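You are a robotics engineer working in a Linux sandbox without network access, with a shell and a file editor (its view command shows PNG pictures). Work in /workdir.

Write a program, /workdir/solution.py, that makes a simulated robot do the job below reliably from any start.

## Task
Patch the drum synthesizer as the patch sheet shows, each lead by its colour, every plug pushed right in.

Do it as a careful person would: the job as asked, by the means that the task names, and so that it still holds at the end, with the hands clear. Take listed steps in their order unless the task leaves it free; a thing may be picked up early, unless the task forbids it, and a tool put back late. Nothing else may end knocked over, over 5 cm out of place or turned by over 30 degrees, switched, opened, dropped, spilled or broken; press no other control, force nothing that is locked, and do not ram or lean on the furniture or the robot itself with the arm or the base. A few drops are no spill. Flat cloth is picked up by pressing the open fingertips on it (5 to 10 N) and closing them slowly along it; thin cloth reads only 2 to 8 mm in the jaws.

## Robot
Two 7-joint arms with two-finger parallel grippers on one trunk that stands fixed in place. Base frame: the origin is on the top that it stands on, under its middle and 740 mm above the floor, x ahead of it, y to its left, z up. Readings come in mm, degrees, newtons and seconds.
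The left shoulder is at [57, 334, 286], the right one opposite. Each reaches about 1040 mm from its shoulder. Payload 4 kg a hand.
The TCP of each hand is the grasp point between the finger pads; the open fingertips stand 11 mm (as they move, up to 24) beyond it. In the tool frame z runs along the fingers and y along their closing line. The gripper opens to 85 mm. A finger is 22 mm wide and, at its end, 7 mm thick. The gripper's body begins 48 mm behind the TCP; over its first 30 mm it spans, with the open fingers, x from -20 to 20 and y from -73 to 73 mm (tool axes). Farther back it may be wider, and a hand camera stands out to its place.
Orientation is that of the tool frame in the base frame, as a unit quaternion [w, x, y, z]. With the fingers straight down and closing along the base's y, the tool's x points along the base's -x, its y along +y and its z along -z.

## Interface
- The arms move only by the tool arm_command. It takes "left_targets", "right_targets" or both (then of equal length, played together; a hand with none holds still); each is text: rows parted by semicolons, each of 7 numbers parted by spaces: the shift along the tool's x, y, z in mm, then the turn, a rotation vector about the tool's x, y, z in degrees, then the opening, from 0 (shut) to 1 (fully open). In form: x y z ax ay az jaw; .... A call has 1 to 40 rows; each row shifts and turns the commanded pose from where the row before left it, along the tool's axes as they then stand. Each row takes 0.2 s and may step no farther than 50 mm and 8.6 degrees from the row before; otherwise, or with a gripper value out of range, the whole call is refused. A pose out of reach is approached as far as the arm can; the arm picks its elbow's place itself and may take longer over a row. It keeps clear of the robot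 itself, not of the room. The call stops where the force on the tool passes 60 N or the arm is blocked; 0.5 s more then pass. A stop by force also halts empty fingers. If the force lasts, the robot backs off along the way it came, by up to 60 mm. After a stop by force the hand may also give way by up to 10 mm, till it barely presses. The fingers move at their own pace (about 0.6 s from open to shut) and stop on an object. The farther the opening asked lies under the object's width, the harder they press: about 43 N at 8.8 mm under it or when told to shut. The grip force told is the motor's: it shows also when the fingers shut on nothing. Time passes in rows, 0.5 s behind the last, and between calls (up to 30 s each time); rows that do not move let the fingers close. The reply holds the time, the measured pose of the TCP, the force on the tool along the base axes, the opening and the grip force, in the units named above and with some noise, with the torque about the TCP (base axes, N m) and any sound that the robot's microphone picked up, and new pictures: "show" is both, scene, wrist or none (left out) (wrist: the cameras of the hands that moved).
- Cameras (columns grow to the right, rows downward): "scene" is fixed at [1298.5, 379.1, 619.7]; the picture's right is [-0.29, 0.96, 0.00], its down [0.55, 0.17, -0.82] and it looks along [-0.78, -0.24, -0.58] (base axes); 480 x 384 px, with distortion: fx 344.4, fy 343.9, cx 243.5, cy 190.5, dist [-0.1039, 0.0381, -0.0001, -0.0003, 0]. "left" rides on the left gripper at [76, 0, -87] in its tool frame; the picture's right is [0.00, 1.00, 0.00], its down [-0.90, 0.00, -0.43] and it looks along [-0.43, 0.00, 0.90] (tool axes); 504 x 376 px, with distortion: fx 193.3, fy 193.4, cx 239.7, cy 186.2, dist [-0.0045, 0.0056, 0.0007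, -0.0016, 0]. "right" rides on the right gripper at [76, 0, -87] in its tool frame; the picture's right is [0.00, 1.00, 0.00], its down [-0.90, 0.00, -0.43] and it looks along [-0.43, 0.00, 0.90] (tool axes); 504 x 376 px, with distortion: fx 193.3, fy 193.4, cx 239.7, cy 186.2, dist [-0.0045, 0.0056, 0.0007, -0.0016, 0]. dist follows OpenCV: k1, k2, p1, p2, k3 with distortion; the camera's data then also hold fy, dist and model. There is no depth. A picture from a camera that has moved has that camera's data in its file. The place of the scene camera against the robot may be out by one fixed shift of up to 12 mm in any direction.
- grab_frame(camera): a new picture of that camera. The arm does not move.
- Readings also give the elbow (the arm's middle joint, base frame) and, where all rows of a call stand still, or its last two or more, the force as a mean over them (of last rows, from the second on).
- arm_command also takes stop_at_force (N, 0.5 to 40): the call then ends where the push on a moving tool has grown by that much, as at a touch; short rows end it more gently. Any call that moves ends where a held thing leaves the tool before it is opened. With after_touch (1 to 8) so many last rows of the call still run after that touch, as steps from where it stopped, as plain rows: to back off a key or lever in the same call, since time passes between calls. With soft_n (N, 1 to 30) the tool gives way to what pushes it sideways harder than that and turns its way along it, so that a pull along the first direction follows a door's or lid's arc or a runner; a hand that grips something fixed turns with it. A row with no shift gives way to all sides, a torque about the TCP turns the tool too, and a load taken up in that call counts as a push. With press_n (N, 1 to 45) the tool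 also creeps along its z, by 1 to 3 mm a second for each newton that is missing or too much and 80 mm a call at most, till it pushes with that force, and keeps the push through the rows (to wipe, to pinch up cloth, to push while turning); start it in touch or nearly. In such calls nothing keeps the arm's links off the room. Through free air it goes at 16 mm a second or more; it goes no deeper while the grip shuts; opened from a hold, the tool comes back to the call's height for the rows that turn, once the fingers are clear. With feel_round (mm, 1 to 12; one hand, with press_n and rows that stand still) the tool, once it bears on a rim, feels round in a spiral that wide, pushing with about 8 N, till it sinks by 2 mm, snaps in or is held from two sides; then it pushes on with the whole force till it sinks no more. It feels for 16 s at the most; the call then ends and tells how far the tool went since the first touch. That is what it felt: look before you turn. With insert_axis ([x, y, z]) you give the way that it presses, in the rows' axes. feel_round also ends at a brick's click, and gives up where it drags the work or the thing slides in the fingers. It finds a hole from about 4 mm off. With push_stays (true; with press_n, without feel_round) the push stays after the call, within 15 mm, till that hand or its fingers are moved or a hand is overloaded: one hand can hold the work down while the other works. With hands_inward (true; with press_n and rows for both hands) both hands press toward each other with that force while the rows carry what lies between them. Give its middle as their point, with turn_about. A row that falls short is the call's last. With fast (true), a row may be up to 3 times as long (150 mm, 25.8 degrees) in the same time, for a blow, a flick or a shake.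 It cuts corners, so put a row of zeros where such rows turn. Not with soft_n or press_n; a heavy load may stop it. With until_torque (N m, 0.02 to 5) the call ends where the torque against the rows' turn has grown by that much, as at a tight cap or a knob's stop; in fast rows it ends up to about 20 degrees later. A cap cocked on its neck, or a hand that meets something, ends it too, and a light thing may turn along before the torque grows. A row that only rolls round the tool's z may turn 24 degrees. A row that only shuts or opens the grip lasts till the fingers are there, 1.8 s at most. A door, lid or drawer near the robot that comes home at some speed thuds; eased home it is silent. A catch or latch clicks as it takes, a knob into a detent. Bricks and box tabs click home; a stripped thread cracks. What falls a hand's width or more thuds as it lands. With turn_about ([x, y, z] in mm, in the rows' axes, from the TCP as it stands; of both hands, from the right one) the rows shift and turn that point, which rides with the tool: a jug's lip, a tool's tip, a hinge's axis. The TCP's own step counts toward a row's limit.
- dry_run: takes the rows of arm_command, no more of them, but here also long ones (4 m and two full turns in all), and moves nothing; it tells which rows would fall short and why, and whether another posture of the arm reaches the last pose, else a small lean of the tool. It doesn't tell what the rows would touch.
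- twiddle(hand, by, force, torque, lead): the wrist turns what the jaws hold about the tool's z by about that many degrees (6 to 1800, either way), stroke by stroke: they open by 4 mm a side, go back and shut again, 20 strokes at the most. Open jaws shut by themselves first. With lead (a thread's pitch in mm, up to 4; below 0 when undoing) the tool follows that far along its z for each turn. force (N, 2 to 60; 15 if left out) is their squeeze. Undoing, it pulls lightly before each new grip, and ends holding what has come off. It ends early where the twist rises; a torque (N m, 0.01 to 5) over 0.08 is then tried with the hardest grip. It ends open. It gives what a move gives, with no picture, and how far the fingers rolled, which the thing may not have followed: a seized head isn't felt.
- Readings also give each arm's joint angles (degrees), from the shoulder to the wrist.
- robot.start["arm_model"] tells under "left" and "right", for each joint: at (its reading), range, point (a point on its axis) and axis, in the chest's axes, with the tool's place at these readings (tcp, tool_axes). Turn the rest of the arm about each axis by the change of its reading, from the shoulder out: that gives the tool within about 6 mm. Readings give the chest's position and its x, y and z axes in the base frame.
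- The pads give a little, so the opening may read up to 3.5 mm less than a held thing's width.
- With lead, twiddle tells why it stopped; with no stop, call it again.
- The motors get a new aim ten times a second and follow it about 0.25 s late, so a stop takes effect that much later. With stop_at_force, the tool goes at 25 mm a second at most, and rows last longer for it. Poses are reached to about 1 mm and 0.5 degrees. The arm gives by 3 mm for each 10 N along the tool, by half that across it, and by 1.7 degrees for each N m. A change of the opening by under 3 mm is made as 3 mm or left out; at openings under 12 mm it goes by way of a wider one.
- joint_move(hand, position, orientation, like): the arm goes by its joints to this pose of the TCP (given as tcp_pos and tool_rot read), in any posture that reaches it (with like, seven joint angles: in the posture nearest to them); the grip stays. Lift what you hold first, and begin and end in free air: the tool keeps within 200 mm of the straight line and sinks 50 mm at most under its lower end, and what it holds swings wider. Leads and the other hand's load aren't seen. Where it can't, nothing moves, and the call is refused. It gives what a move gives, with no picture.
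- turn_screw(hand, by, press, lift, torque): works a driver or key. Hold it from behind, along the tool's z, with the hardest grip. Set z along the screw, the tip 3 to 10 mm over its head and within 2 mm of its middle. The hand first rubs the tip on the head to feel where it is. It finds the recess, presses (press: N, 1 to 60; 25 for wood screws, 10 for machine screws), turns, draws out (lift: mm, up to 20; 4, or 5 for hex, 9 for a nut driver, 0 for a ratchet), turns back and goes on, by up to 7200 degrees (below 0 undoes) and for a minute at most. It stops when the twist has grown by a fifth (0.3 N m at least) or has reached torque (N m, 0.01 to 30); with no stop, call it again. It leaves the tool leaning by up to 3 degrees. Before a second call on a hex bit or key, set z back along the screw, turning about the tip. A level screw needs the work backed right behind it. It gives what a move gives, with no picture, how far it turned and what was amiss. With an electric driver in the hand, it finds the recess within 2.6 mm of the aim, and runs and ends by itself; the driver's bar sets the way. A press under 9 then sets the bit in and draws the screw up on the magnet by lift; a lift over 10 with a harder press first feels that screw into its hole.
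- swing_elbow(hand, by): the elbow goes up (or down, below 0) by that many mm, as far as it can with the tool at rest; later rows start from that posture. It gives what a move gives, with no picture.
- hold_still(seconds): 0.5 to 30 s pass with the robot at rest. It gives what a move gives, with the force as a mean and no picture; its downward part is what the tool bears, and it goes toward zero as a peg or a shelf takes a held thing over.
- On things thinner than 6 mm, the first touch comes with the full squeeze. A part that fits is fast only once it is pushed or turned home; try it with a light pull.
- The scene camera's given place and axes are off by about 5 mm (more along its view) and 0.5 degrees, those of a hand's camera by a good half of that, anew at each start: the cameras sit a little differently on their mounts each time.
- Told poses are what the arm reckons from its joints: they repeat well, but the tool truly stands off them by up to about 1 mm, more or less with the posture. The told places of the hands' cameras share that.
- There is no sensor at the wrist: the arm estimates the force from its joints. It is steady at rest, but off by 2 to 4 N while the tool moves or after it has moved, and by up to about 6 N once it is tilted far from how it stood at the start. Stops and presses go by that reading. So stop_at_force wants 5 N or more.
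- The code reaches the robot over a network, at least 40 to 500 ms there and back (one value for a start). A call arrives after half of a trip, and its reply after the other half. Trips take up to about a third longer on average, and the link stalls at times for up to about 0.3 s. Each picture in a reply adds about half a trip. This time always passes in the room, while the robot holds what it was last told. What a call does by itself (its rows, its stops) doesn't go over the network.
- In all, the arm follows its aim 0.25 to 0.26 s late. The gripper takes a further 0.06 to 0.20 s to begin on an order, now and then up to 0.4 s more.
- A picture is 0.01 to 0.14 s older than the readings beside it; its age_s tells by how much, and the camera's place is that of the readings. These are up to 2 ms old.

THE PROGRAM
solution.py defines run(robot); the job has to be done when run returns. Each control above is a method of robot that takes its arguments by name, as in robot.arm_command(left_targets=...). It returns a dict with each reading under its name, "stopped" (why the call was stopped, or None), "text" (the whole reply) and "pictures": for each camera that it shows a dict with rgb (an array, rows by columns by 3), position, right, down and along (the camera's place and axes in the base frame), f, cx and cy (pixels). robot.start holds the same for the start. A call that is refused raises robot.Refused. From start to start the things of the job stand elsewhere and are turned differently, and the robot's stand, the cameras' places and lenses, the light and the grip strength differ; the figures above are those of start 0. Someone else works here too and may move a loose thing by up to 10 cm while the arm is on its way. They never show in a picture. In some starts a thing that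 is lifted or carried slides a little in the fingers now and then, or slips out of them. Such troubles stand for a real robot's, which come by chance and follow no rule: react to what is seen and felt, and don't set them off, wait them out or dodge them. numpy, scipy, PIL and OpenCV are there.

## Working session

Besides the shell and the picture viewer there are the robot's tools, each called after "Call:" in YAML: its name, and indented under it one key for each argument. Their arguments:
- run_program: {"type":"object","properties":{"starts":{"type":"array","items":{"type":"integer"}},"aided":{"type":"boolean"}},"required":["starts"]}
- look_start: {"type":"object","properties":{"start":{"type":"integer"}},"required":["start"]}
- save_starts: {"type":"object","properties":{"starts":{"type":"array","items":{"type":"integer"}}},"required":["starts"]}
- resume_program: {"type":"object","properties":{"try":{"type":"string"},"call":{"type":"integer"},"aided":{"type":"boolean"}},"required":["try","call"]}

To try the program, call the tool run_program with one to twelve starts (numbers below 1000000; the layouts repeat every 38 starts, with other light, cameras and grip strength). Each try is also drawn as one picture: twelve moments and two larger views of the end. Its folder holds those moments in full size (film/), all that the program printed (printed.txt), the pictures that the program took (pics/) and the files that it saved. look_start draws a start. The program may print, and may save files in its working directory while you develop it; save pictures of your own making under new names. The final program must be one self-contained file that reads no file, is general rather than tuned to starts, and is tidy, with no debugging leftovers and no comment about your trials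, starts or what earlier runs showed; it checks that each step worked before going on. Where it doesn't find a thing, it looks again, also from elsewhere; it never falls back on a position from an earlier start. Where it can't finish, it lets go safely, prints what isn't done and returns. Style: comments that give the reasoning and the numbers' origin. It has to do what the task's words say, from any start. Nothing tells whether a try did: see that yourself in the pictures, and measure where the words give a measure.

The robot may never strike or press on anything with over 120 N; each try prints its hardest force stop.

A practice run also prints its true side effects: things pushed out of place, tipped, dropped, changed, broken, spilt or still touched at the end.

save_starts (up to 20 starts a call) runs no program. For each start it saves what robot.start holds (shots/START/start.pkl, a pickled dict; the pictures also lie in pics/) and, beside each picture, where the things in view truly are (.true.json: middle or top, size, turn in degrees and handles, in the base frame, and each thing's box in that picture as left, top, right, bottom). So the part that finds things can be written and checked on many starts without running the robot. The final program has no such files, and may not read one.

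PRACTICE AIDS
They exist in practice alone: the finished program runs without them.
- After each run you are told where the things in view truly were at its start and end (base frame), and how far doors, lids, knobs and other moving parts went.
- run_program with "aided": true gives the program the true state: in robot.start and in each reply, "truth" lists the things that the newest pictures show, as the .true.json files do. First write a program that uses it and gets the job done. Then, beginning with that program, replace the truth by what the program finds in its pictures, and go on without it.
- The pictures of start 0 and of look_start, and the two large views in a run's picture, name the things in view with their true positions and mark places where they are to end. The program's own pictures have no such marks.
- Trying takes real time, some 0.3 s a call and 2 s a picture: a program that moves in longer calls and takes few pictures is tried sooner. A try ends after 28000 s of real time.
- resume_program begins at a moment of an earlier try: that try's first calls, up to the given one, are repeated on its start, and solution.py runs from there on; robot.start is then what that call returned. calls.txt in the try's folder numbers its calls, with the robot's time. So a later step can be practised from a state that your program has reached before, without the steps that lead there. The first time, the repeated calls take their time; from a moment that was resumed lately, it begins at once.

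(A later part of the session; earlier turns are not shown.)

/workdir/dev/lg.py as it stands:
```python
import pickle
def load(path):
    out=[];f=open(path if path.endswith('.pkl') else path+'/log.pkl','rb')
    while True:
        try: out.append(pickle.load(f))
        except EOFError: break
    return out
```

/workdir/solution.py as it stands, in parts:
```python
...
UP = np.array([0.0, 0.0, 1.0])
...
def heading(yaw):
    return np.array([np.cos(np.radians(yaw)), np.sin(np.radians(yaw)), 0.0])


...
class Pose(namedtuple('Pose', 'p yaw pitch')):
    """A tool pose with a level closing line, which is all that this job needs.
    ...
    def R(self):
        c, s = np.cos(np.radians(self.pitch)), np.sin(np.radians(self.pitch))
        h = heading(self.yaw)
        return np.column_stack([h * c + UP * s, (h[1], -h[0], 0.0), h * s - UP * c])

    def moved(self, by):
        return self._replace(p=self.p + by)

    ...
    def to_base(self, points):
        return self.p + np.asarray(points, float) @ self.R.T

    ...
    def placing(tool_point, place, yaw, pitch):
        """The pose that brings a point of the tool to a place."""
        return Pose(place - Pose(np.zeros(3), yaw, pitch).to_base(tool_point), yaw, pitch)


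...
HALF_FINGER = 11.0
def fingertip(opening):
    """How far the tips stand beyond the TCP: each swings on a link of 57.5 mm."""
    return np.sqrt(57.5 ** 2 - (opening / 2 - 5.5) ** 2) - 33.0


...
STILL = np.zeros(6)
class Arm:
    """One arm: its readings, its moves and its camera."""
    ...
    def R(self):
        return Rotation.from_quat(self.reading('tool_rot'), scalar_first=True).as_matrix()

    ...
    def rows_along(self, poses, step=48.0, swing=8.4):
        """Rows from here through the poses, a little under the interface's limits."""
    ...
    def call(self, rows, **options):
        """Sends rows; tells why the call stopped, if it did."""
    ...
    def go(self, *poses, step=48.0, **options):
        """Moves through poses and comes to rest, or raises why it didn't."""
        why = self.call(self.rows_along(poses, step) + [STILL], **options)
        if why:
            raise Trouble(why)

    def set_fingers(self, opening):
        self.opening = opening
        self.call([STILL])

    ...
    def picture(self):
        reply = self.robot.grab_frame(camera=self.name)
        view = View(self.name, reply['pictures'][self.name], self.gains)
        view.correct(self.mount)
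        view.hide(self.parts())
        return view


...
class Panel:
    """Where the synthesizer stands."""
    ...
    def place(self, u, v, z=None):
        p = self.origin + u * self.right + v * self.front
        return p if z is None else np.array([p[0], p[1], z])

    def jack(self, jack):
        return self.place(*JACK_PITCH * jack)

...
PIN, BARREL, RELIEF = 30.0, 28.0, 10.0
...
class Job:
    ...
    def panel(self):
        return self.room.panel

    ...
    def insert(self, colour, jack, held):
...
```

View /workdir/v/a.png

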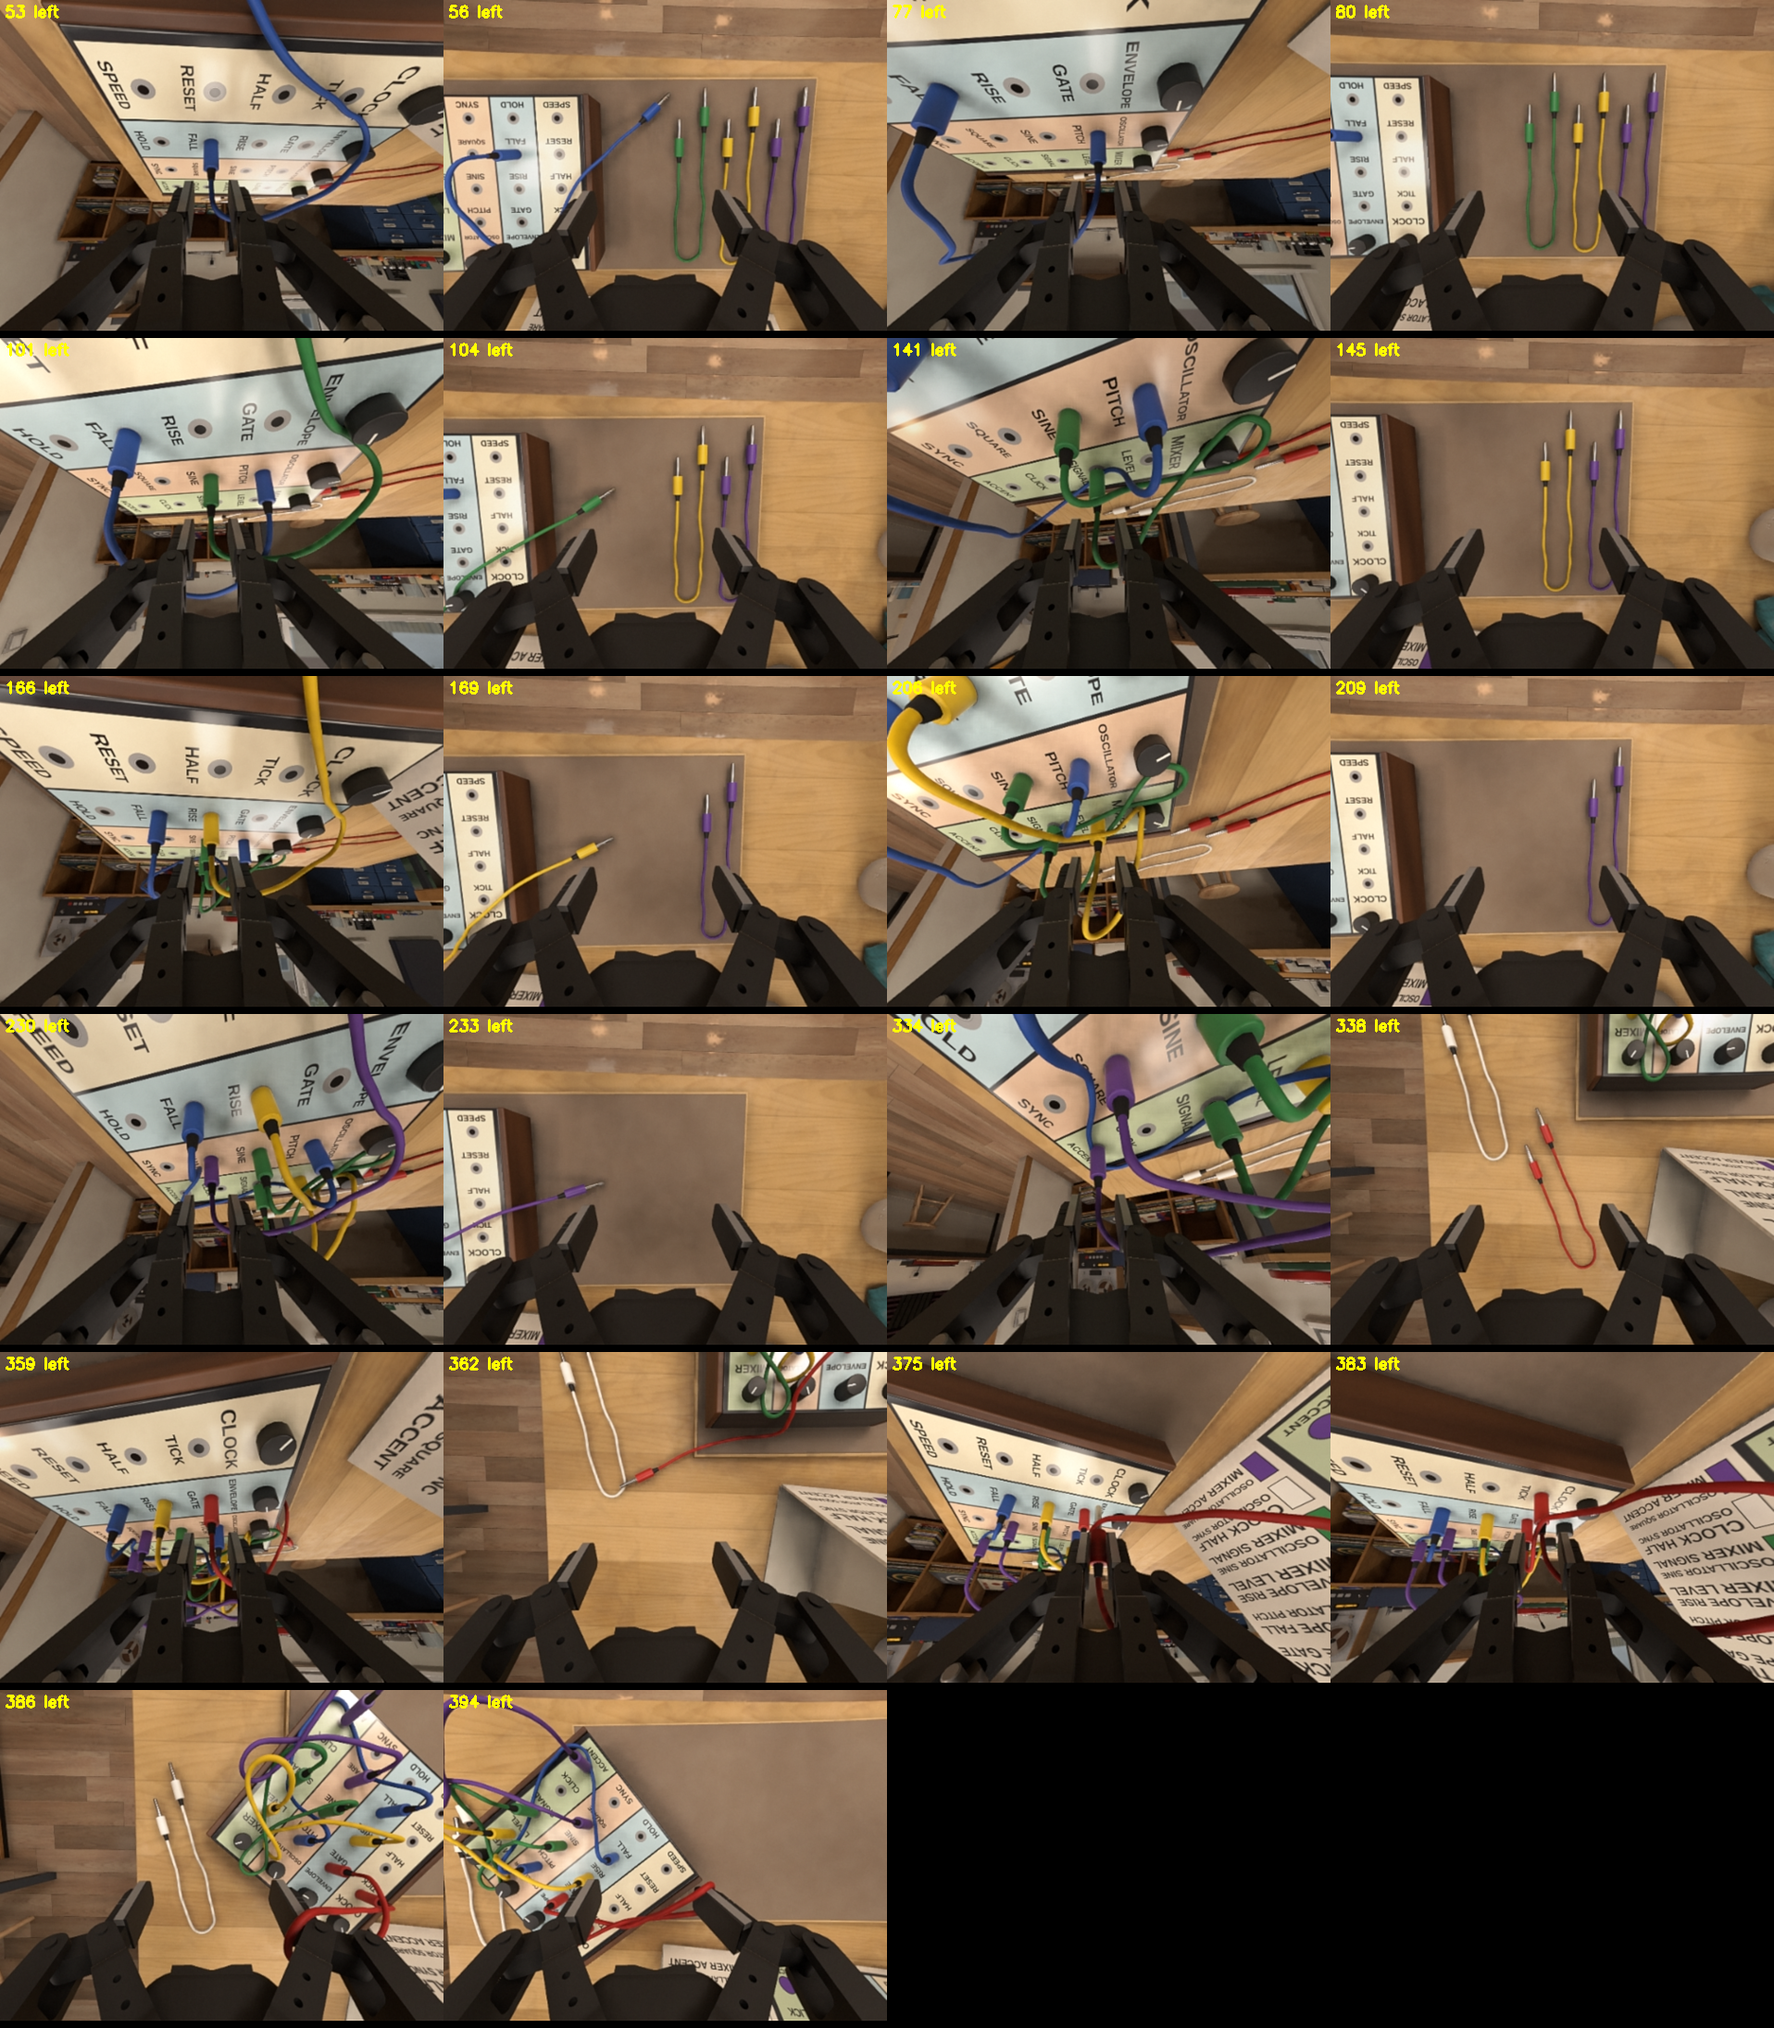

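```bash
cd /workdir && cat > dev/e5.py <<'EOF'

def run(robot):
    np.set_printoptions(precision=1,suppress=True,linewidth=250)
    print(sorted(robot.start))
    if 'arm_model' not in robot.start:
        robot.start['arm_model']={n:{'point':[np.zeros(3),np.array([57.,s*334,0])]} for n,s in (('left',1),('right',-1))}
    rd=dict(robot.start);hand=Arm(robot,'left',rd);panel=Panel((496.4,123.6,61),46.96);place=panel.jack((3,1))
    def tr():
        return [(t.get('middle'),t.get('size')) for t in (rd.get('truth') or []) if 'plug' in t.get('name','') and np.linalg.norm(np.array(t.get('middle',[0,0,0]))[:2]-place[:2])<10]
    here=hand.pose;print(here)
    hand.set_fingers(22)
    corner=(HALF_FINGER,0,fingertip(9))
    pose=Pose.placing(corner,place+UP*(BARREL+6),here.yaw,-25)
    hand.go(pose,step=10)
    hand.picture()
    hand.set_fingers(0);print('w',hand.width,hand.force,hand.pose.to_base(corner)-place)
    why=hand.call([STILL]*8,press_n=45,insert_axis=(-UP@hand.R).tolist())
    print(why,hand.heard,hand.width,hand.force,hand.pose.to_base(corner)-place,hand.pose,rd['text'],rd['time'])
    hand.set_fingers(26)
    print(hand.force,hand.pose.to_base(corner)-place)
    here=hand.pose
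    for d in (40,120,220):
        why=hand.call(hand.rows_along([here.moved(-here.R[:,2]*d)],step=5),stop_at_force=7)
        print(d,why,hand.force,rd['time'])
        r=robot.grab_frame(camera='left');rd['truth']=r.get('truth');print(tr())
    robot.grab_frame(camera='right')
EOF
cat src/*.py dev/e5.py > solution.py; python - <<'EOF'
import sys;sys.path.insert(0,'dev')
from lg import load
L=load('runs/009_start0')
for i in (47,137,138,141):
    print(i,L[i][0],{k:v for k,v in L[i][1].items() if 'targets' not in k});print(L[i][2]['text'][:900])
for i in (45,46,141):
    for t in L[i][2].get('truth',[]):
        if 'plug' in str(t.get('name')): print(i,t)
EOF
ls -la --time-style=full-iso runs/008_start*/{log.pkl,solution.py,notes.txt}
```

```text
47 arm_command {}
time: 75.5
left_tcp_pos: [592.6, 90.5, 158.5]
left_tool_rot: [0.211, -0.404, 0.885, 0.098]
left_force: [-0.7, 0.2, -0.2]
left_moment: [-0.3, 0.15, 0.16]
left_gripper_width: 13.7
left_finger_force: 42.5
left_joint angles: [15.9, 51.4, -44.7, 75.6, 61.6, 79.6, 60.3]
left_elbow: [375.8, 247.0, 552.0]
right_tcp_pos: [716.8, -184.4, 209.8]
right_tool_rot: [-0.412, 0.57, 0.587, 0.4]
right_force: [-0.6, -0.9, -0.7]
right_moment: [0.36, 0.21, -0.2]
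right_gripper_width: 85.3
right_finger_force: 0.0
right_joint angles: [-17.8, 70.0, -17.3, 43.9, 128.5, -88.4, -67.2]
right_elbow: [434.0, -456.0, 432.0]
right joints allow a turn about the tool's z of: [110.0, -260.0]
chest position: [0.0, -0.1, 286.0]
chest axes: [[1.0, -0.0001, 0.0], [0.0001, 1.0, 0.0], [0.0, 0.0, 1.0]]
137 arm_command {}
time: 204.8
left_tcp_pos: [629.6, 206.6, 128.3]
left_tool_rot: [0.322, -0.234, 0.914, 0.083]
left_force: [-0.9, 0.8, 1.5]
left_moment: [-0.32, 0.12, 0.09]
left_gripper_width: 14.0
left_finger_force: 42.9
left_joint angles: [2.1, 46.4, -41.8, 102.4, 87.3, 59.7, 58.6]
left_elbow: [362.0, 326.1, 579.1]
right_tcp_pos: [716.3, -184.2, 209.7]
right_tool_rot: [-0.411, 0.572, 0.588, 0.399]
right_force: [0.8, 1.0, -0.4]
right_moment: [0.29, 0.19, -0.06]
right_gripper_width: 85.3
right_finger_force: 0.1
right_joint angles: [-17.3, 69.5, -15.6, 44.4, 127.1, -88.7, -66.6]
right_elbow: [434.0, -452.0, 435.0]
left joints allow a turn about the tool's z of: [110.0, -230.0]
chest position: [0.0, -0.1, 286.0]
chest axes: [[1.0, 0.0, 0.0], [0.0, 1.0, 0.0], [0.0, 0.0, 1.0]]
138 arm_command {'press_n': 40.0, 'feel_round': 4, 'insert_axis': [0.6270054210697245, -0.0010272552399510637, 0.7790142146943467]}
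time: 216.4
left_tcp_pos: [636.2, 209.5, 94.2]
left_tool_rot: [0.316, -0.244, 0.914, 0.079]
left_force: [-0.8, -0.1, 2.4]
left_mean force: [-2.53, 0.5, 10.01]
left_moment: [-0.3, 0.16, 0.2]
left_gripper_width: 14.0
left_finger_force: 43.0
left_joint angles: [3.5, 49.5, -38.1, 102.1, 89.9, 56.9, 54.7]
left_elbow: [377.1, 318.2, 562.2]
right_tcp_pos: [716.3, -184.2, 209.8]
right_tool_rot: [-0.411, 0.572, 0.588, 0.398]
right_force: [1.7, 1.0, -1.5]
right_mean force: [0.81, 1.09, -0.36]
right_moment: [0.43, 0.23, 0.11]
right_gripper_width: 85.3
right_finger_force: 0.1
right_joint angles: [-17.3, 69.5, -15.5, 44.4, 127.1, -88.7, -66.6]
right_elbow: [434.0, -452.0, 435.0]
left joints allow a turn about the tool's z of: [120.0, -230.0]
the left tool went since the first touch: [6.9, 3.6, -19.8]
chest position: [0.0, -0.1, 286.0]
chest axes: [[1.0, 0.0, 0.0], [0.0, 1.0, 0.0], [0.0, 0.0, 1.0]]
st
141 grab_frame {'camera': 'left'}
taken
45 {'name': 'synth lead plug', 'centre': [593.0, 407.0, 7.0], 'size': [14.0, 14.0, 68.0], 'yaw': 69.0, 'tilt': 90, 'foot_top_z': [0.0, 14.0]}
45 {'name': 'synth lead plug', 'centre': [564.0, 459.0, 7.0], 'size': [14.0, 14.0, 68.0], 'yaw': 69.0, 'tilt': 90, 'foot_top_z': [0.0, 14.0]}
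45 {'name': 'synth lead plug', 'centre': [525.0, -77.0, 21.0], 'size': [14.0, 14.0, 68.0], 'yaw': -23.0, 'tilt': 78, 'foot_top_z': [5.0, 37.0]}
45 {'name': 'synth lead plug', 'centre': [602.0, 102.0, 127.0], 'size': [14.0, 14.0, 68.0], 'yaw': -49.0, 'tilt': 1, 'foot_top_z': [93.0, 162.0]}
45 {'name': 'synth lead plug', 'centre': [422.0, -184.0, 18.0], 'size': [14.0, 14.0, 68.0], 'yaw': 47.0, 'tilt': 90, 'foot_top_z': [11.0, 25.0]}
45 {'name': 'synth lead plug', 'centre': [414.0, -125.0, 18.0], 'size': [14.0, 14.0, 68.0], 'yaw': 47.0, 'tilt': 90, 'foot_top_z': [11.0, 25.0]}
45 {'name': 'synth lead plug', 'centre': [473.0, -129.0, 18.0], 'size': [14.0, 14.0, 68.0], 'yaw': 47.0, 'tilt': 90, 'foot_top_z': [11.0, 25.0]}
45 {'name': 'synth lead plug', 'centre': [465.0, -70.0, 18.0], 'size': [14.0, 14.0, 68.0], 'yaw': 47.0, 'tilt': 90, 'foot_top_z': [11.0, 25.0]}
45 {'name': 'synth lead plug', 'centre': [817.0, 359.0, 7.0], 'size': [14.0, 14.0, 68.0], 'yaw': 61.0, 'tilt': 90, 'foot_top_z': [0.0, 14.0]}
45 {'name': 'synth lead plug', 'centre': [795.0, 415.0, 7.0], 'size': [14.0, 14.0, 68.0], 'yaw': 61.0, 'tilt': 90, 'foot_top_z': [0.0, 14.0]}
46 {'name': 'synth lead plug', 'centre': [593.0, 407.0, 7.0], 'size': [14.0, 14.0, 68.0], 'yaw': 69.0, 'tilt': 90, 'foot_top_z': [0.0, 14.0]}
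46 {'name': 'synth lead plug', 'centre': [564.0, 459.0, 7.0], 'size': [14.0, 14.0, 68.0], 'yaw': 69.0, 'tilt': 90, 'foot_top_z': [0.0, 14.0]}
46 {'name': 'synth lead plug', 'centre': [525.0, -77.0, 21.0], 'size': [14.0, 14.0, 68.0], 'yaw': -23.0, 'tilt': 78, 'foot_top_z': [5.0, 37.0]}
46 {'name': 'synth lead plug', 'centre': [602.0, 102.0, 128.0], 'size': [14.0, 14.0, 68.0], 'yaw': -49.0, 'tilt': 1, 'foot_top_z': [93.0, 162.0]}
46 {'name': 'synth lead plug', 'centre': [422.0, -184.0, 18.0], 'size': [14.0, 14.0, 68.0], 'yaw': 47.0, 'tilt': 90, 'foot_top_z': [11.0, 25.0]}
46 {'name': 'synth lead plug', 'centre': [414.0, -125.0, 18.0], 'size': [14.0, 14.0, 68.0], 'yaw': 47.0, 'tilt': 90, 'foot_top_z': [11.0, 25.0]}
46 {'name': 'synth lead plug', 'centre': [473.0, -129.0, 18.0], 'size': [14.0, 14.0, 68.0], 'yaw': 47.0, 'tilt': 90, 'foot_top_z': [11.0, 25.0]}
46 {'name': 'synth lead plug', 'centre': [465.0, -70.0, 18.0], 'size': [14.0, 14.0, 68.0], 'yaw': 47.0, 'tilt': 90, 'foot_top_z': [11.0, 25.0]}
46 {'name': 'synth lead plug', 'centre': [817.0, 359.0, 7.0], 'size': [14.0, 14.0, 68.0], 'yaw': 61.0, 'tilt': 90, 'foot_top_z': [0.0, 14.0]}
46 {'name': 'synth lead plug', 'centre': [795.0, 415.0, 7.0], 'size': [14.0, 14.0, 68.0], 'yaw': 61.0, 'tilt': 90, 'foot_top_z': [0.0, 14.0]}
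141 {'name': 'synth lead plug', 'centre': [593.0, 407.0, 7.0], 'size': [14.0, 14.0, 68.0], 'yaw': 69.0, 'tilt': 90, 'foot_top_z': [0.0, 14.0]}
141 {'name': 'synth lead plug', 'centre': [564.0, 459.0, 7.0], 'size': [14.0, 14.0, 68.0], 'yaw': 69.0, 'tilt': 90, 'foot_top_z': [0.0, 14.0]}
141 {'name': 'synth lead plug', 'centre': [573.0, 205.0, 65.0], 'size': [14.0, 14.0, 68.0], 'yaw': -117.0, 'tilt': 0, 'foot_top_z': [31.0, 99.0]}
141 {'name': 'synth lead plug', 'centre': [602.0, 101.0, 65.0], 'size': [14.0, 14.0, 68.0], 'yaw': -50.0, 'tilt': 0, 'foot_top_z': [31.0, 99.0]}
141 {'name': 'synth lead plug', 'centre': [422.0, -184.0, 18.0], 'size': [14.0, 14.0, 68.0], 'yaw': 47.0, 'tilt': 90, 'foot_top_z': [11.0, 25.0]}
141 {'name': 'synth lead plug', 'centre': [414.0, -125.0, 18.0], 'size': [14.0, 14.0, 68.0], 'yaw': 47.0, 'tilt': 90, 'foot_top_z': [11.0, 25.0]}
141 {'name': 'synth lead plug', 'centre': [645.0, 214.0, 69.0], 'size': [14.0, 14.0, 68.0], 'yaw': -174.0, 'tilt': 0, 'foot_top_z': [35.0, 103.0]}
141 {'name': 'synth lead plug', 'centre': [606.0, 173.0, 65.0], 'size': [14.0, 14.0, 68.0], 'yaw': -50.0, 'tilt': 1, 'foot_top_z': [31.0, 99.0]}
141 {'name': 'synth lead plug', 'centre': [817.0, 359.0, 7.0], 'size': [14.0, 14.0, 68.0], 'yaw': 61.0, 'tilt': 90, 'foot_top_z': [0.0, 14.0]}
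141 {'name': 'synth lead plug', 'centre': [795.0, 415.0, 7.0], 'size': [14.0, 14.0, 68.0], 'yaw': 61.0, 'tilt': 90, 'foot_top_z': [0.0, 14.0]}
-rw-r--r-- 1 agent agent 6345706 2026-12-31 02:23:54.387552488 +0000 runs/008_start10/log.pkl
-rw-r--r-- 1 agent agent   24379 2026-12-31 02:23:20.434411599 +0000 runs/008_start10/solution.py
-rw-r--r-- 1 agent agent 6345716 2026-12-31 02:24:01.527552749 +0000 runs/008_start19/log.pkl
-rw-r--r-- 1 agent agent   24379 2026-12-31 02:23:21.028599924 +0000 runs/008_start19/solution.py
-rw-r--r-- 1 agent agent 6345625 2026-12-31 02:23:49.283552302 +0000 runs/008_start4/log.pkl
-rw-r--r-- 1 agent agent   24379 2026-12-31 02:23:21.899351962 +0000 runs/008_start4/solution.py
ls: cannot access 'runs/008_start*/notes.txt': No such file or directory
```

Call:
resume_program:
  try: "009_start0"
  call: 138
  aided: true

```text
start 0: the program ran to its end; ended at 236 s after 13 calls; force stops 0; side effects: none; picture: runs/010_start0/film.png
truly, at the start (base frame, mm): synth lead middle [455.0, 479.0, 3.0]; synth lead plug middle [593.0, 407.0, 7.0], turned 69.0 degrees; synth lead plug middle [564.0, 459.0, 7.0], turned 69.0 degrees; synth lead middle [424.0, 43.0, 14.0]; synth lead plug middle [524.0, -75.0, 18.0], turned 47.0 degrees; synth lead plug middle [517.0, -15.0, 18.0], turned 47.0 degrees; synth lead middle [321.0, -66.0, 14.0]; synth lead plug middle [422.0, -184.0, 18.0], turned 47.0 degrees; synth lead plug middle [414.0, -125.0, 18.0], turned 47.0 degrees; synth lead middle [372.0, -11.0, 14.0]; synth lead plug middle [473.0, -129.0, 18.0], turned 47.0 degrees; synth lead plug middle [465.0, -70.0, 18.0], turned 47.0 degrees; synth lead middle [690.0, 449.0, 3.0]; synth lead plug middle [817.0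, 359.0, 7.0], turned 61.0 degrees; synth lead plug middle [795.0, 415.0, 7.0], turned 61.0 degrees; synth lead middle [269.0, -120.0, 14.0]
truly, at the end (base frame, mm): synth lead middle [455.0, 479.0, 3.0]; synth lead plug middle [593.0, 407.0, 7.0], turned 69.0 degrees; synth lead plug middle [564.0, 459.0, 7.0], turned 69.0 degrees; synth lead middle [655.0, 177.0, 99.0]; synth lead plug middle [573.0, 205.0, 65.0], turned -117.0 degrees; synth lead plug middle [602.0, 101.0, 65.0], turned -50.0 degrees; synth lead middle [321.0, -66.0, 14.0]; synth lead plug middle [422.0, -184.0, 18.0], turned 47.0 degrees; synth lead plug middle [414.0, -125.0, 18.0], turned 47.0 degrees; synth lead middle [605.0, 243.0, 98.0]; synth lead plug middle [645.0, 214.0, 69.0], turned -174.0 degrees; synth lead plug middle [607.0, 173.0, 65.0], turned -50.0 degrees; synth lead middle [690.0, 449.0, 3.0]; synth lead plug middle [817.0, 359.0, 7.0], turned 61.0 degrees; synth lead plug middle [795.0, 415.0, 7.0], turned 61.0 degrees; synth lead middle [269.0, -120.0, 14.0]
['arm_model', 'chest axes', 'chest position', "left joints allow a turn about the tool's z of", 'left_elbow', 'left_finger_force', 'left_force', 'left_gripper_width', 'left_joint angles', 'left_mean force', 'left_moment', 'left_tcp_pos', 'left_tool_rot', 'pictures', 'right_elbow', 'right_finger_force', 'right_force', 'right_gripper_width', 'right_joint angles', 'right_mean force', 'right_moment', 'right_tcp_pos', 'right_tool_rot', 'stopped', 'stopped in row 2 (left hand)', 'text', 'the left tool went since the first touch', 'time', 'truth']
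Pose(p=array([636. , 209.3,  94.1]), yaw=np.float64(-150.2989948627367), pitch=np.float64(-37.99524375841317))
w 7.2 [-1.4  0.7 -0.6] [-0.8 -2.3 32.6]
None  7.2 [-18.4   5.7  45.5] [-0.  -2.1 32.3] Pose(p=array([643.7, 212.3, 120.1]), yaw=np.float64(-150.15983725402756), pitch=np.float64(-26.527869975005082)) time: 222.3
left_tcp_pos: [643.7, 212.3, 120.1]
left_tool_rot: [0.221, -0.25, 0.941, 0.062]
left_force: [-18.4, 5.7, 45.5]
left_mean force: [-13.69, 4.24, 32.0]
left_moment: [-0.06, 0.21, 0.11]
left_gripper_width: 7.2
left_finger_force: 42.9
left_joint angles: [-3.9, 48.8, -44.8, 91.4, 70.9, 58.1, 79.2]
left_elbow: [372.9, 357.9, 565.9]
right_tcp_pos: [716.2, -184.3, 210.3]
right_tool_rot: [-0.41, 0.572, 0.588, 0.399]
right_force: [1.7, 1.0, -1.5]
right_mean force: [1.71, 1.03, -1.46]
right_moment: [0.41, 0.23, 0.12]
right_gripper_width: 85.3
right_finger_force: 0.1
right_joint angles: [-17.3, 69.5, -15.5, 44.4, 127.0, -88.7, -66.6]
right_elbow: [434.1, -451.8, 435.1]
left joints allow a turn about the tool's z of: [100.0, -350.0]
chest position: [-0.2, -0.2, 286.0]
chest axes: [[1.0, 0.0, 0.001], [0.0, 1.0, 0.0003], [-0.001, -0.0003, 1.0]] 222.3
[-0.5  1.1 -0.5] [-1.1 -2.3 32.4]
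40 None [ 0.2  0.3 -1. ] 226.5
[]
120 None [ 0.   0.1 -2.1] 231.5
[]
220 None [-1.4  0.  -1.1] 236.2
[]
```

```bash
cd /workdir && ls runs/010_start0/pics; python - <<'EOF'
import sys;sys.path.insert(0,'dev')
from lg import load
import cv2,numpy as np,glob
L=load('runs/009_start0')
ims=[]
def add(im,t):
    c=np.zeros((376,504,3),np.uint8);c[:,:im.shape[1]]=im[:376];c=cv2.resize(c,None,fx=1.3,fy=1.3,interpolation=cv2.INTER_CUBIC);cv2.putText(c,t,(5,18),0,0.55,(0,255,255),2);ims.append(c)
for i in (133,134,326,327):
    for n,p in L[i][2]['pictures'].items(): add(p['rgb'][:,:,::-1],str(i))
for f in sorted(glob.glob('runs/010_start0/pics/*.png'))[-5:]: add(cv2.imread(f),f[-14:])
cv2.imwrite('v/a.png',np.vstack([np.hstack(ims[i:i+3]) for i in (0,3,6)]))
EOF
```

```text
166_left.json
166_left.png
171_left.json
171_left.png
174_left.json
174_left.png
176_left.json
176_left.png
177_right.json
177_right.png
```

View /workdir/v/a.png

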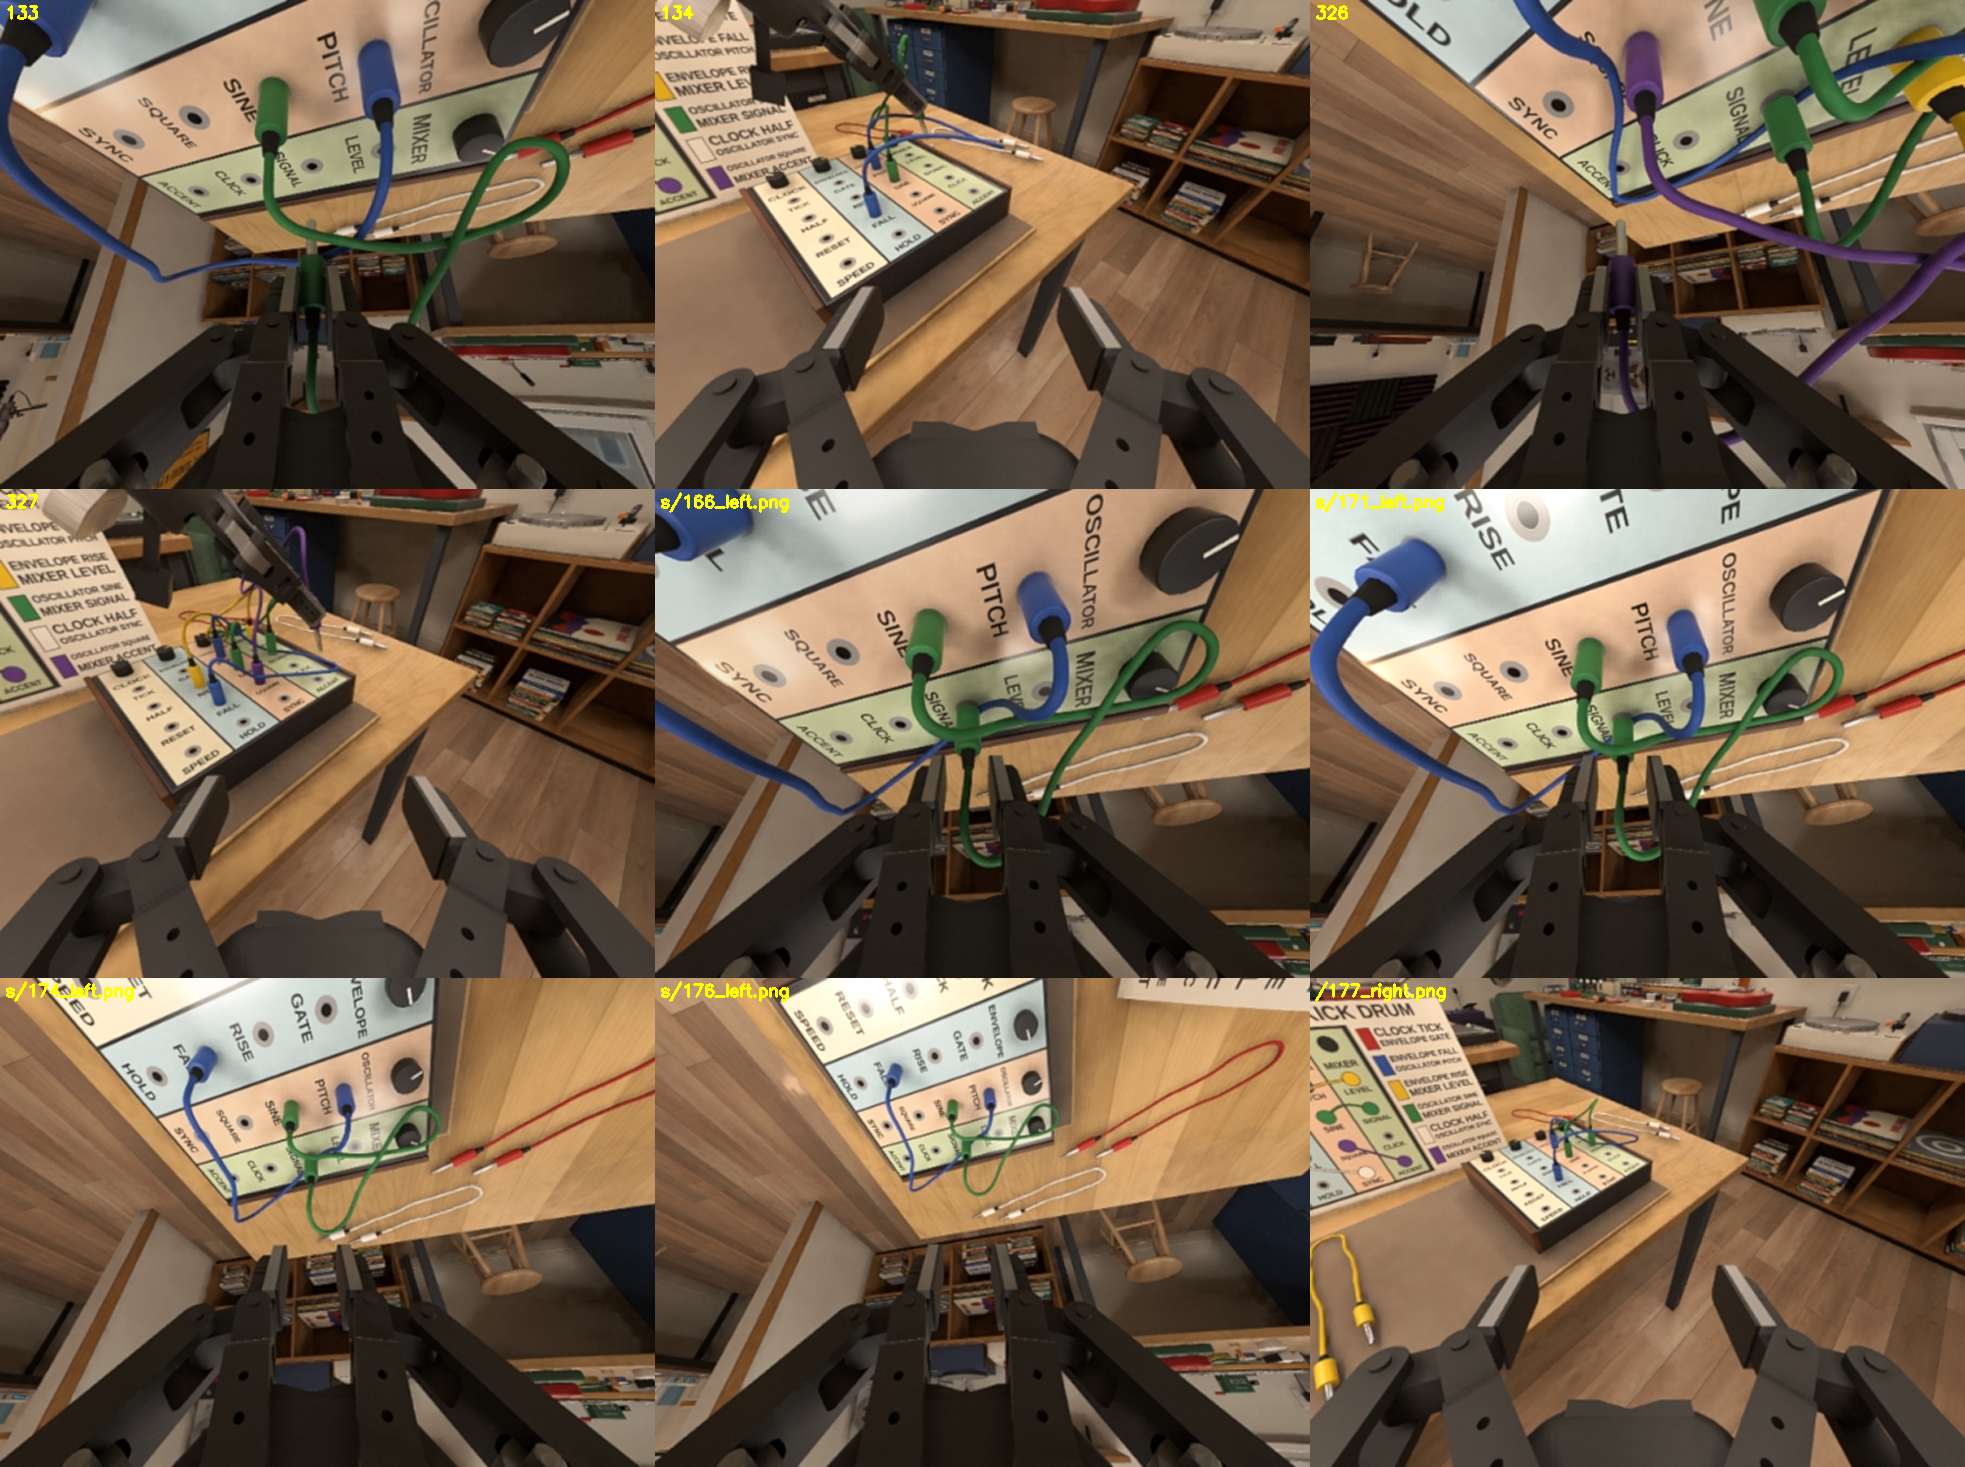

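```bash
cd /workdir && cat > dev/e5.py <<'EOF'

def run(robot):
    np.set_printoptions(precision=1,suppress=True,linewidth=250)
    rd=dict(robot.start);hand=Arm(robot,'left',rd);w=Arm(robot,'right',rd);panel=Panel((496.4,123.6,61),46.96);place=panel.jack((3,1))
    hand.opening=0
    post=Pose(np.array([713.,-64,138]),w.pose.yaw,70)
    here=hand.pose
    for d in (6,12,18,24,31):
        why=hand.call(hand.rows_along([here.moved(UP*d)],step=3)+[STILL]);print(d,why,hand.force,hand.p-here.p)
    w.go(post)
    hand.picture();w.picture()
    c=hand.pose
    for a in (0,90,180,270):
        hand.go(c.moved(heading(c.yaw+a)*16),step=8);print(a,hand.force)
        hand.picture();w.picture()
    hand.go(c,step=8)
    hand.picture();w.picture()
    w.go(post.moved(UP*70-heading(post.yaw)*120))
    why=hand.call([STILL]*2,press_n=40,feel_round=4,insert_axis=(-UP@hand.R).tolist())
    print(why,hand.heard,hand.p-here.p,hand.pose)
    hand.set_fingers(26);here=hand.pose
    hand.call(hand.rows_along([here.moved(-here.R[:,2]*50)],step=5),stop_at_force=7)
    hand.picture()
EOF
cat src/*.py dev/e5.py > solution.py
cat > dev/pp.py <<'EOF'
import sys,cv2,numpy as np,glob
# pp.py run cols scale [x0 y0 x1 y1 for right pics]: montage of a run's pics folder
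F=sorted(glob.glob(f'/workdir/runs/{sys.argv[1]}/pics/*.png'));cols=int(sys.argv[2]);sc=float(sys.argv[3]);ims=[]
for f in F:
    im=cv2.imread(f)[:376]
    if 'right' in f and len(sys.argv)>4:
        x,y=int(sys.argv[4]),int(sys.argv[5]);im=cv2.resize(im[y:y+125,x:x+168],(504,376),interpolation=cv2.INTER_CUBIC)
    c=np.zeros((376,504,3),np.uint8);c[:,:im.shape[1]]=im;c=cv2.resize(c,None,fx=sc,fy=sc,interpolation=cv2.INTER_CUBIC);cv2.putText(c,f.split('/')[-1][:-4],(5,18),0,0.55,(0,255,255),2);ims.append(c)
while len(ims)%cols: ims.append(ims[0]*0)
cv2.imwrite('/workdir/v/a.png',np.vstack([np.hstack(ims[i:i+cols]) for i in range(0,len(ims),cols)]))
EOF
```

```text
(no output)
```

Call:
resume_program:
  try: "009_start0"
  call: 138

```text
start 0: the program ran to its end; ended at 242 s after 28 calls; force stops 0; side effects: ds green lead is still touched; picture: runs/011_start0/film.png
truly, at the start (base frame, mm): synth lead middle [455.0, 479.0, 3.0]; synth lead plug middle [593.0, 407.0, 7.0], turned 69.0 degrees; synth lead plug middle [564.0, 459.0, 7.0], turned 69.0 degrees; synth lead middle [424.0, 43.0, 14.0]; synth lead plug middle [524.0, -75.0, 18.0], turned 47.0 degrees; synth lead plug middle [517.0, -15.0, 18.0], turned 47.0 degrees; synth lead middle [321.0, -66.0, 14.0]; synth lead plug middle [422.0, -184.0, 18.0], turned 47.0 degrees; synth lead plug middle [414.0, -125.0, 18.0], turned 47.0 degrees; synth lead middle [372.0, -11.0, 14.0]; synth lead plug middle [473.0, -129.0, 18.0], turned 47.0 degrees; synth lead plug middle [465.0, -70.0, 18.0], turned 47.0 degrees; synth lead middle [690.0, 449.0, 3.0]; synth lead plug middle [817.0, 359.0, 7.0], turned 61.0 degrees; synth lead plug middle [795.0, 415.0, 7.0], turned 61.0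 degrees; synth lead middle [269.0, -120.0, 14.0]
truly, at the end (base frame, mm): synth lead middle [455.0, 479.0, 3.0]; synth lead plug middle [593.0, 407.0, 7.0], turned 69.0 degrees; synth lead plug middle [564.0, 459.0, 7.0], turned 69.0 degrees; synth lead middle [653.0, 177.0, 98.0]; synth lead plug middle [572.0, 205.0, 65.0], turned -117.0 degrees; synth lead plug middle [601.0, 102.0, 65.0], turned -50.0 degrees; synth lead middle [321.0, -66.0, 14.0]; synth lead plug middle [422.0, -184.0, 18.0], turned 47.0 degrees; synth lead plug middle [414.0, -125.0, 18.0], turned 47.0 degrees; synth lead middle [597.0, 243.0, 100.0]; synth lead plug middle [644.0, 215.0, 69.0], turned -174.0 degrees; synth lead plug middle [605.0, 174.0, 65.0], turned -50.0 degrees; synth lead middle [690.0, 449.0, 3.0]; synth lead plug middle [817.0, 359.0, 7.0], turned 61.0 degrees; synth lead plug middle [795.0, 415.0, 7.0], turned 61.0 degrees; synth lead middle [269.0, -120.0, 14.0]
6 None [ 1.9 -0.8 -7.1] [ 0.4 -0.1  0.2]
12 None [  5.9  -0.7 -17.6] [-1.3  0.4  5.7]
18 None [-1.   1.2 -2.1] [ 0.8 -0.8 28.9]
24 None [-0.5  1.4  1.5] [-0.2  0.2 24.2]
31 None [-0.6 -0.3 -1.4] [ 0.4  0.2 30.8]
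0 [ 0.1  0.8 -1.3]
90 [-1.6  0.1 -0.8]
180 [-1.   0.  -0.8]
270 [ 0.5 -0.7 -1.2]
stopped in row 2 (left hand): it sank and bears again, or is held from two sides; the commanded pose is now the measured one  [-0.9 -0.1 -0.3] Pose(p=array([635.1, 209.2,  93.8]), yaw=np.float64(-149.59909221784855), pitch=np.float64(-38.7346709246634))
```

```bash
cd /workdir && python dev/pp.py 011_start0 4 0.95 120 70
```

```text
(no output)
```

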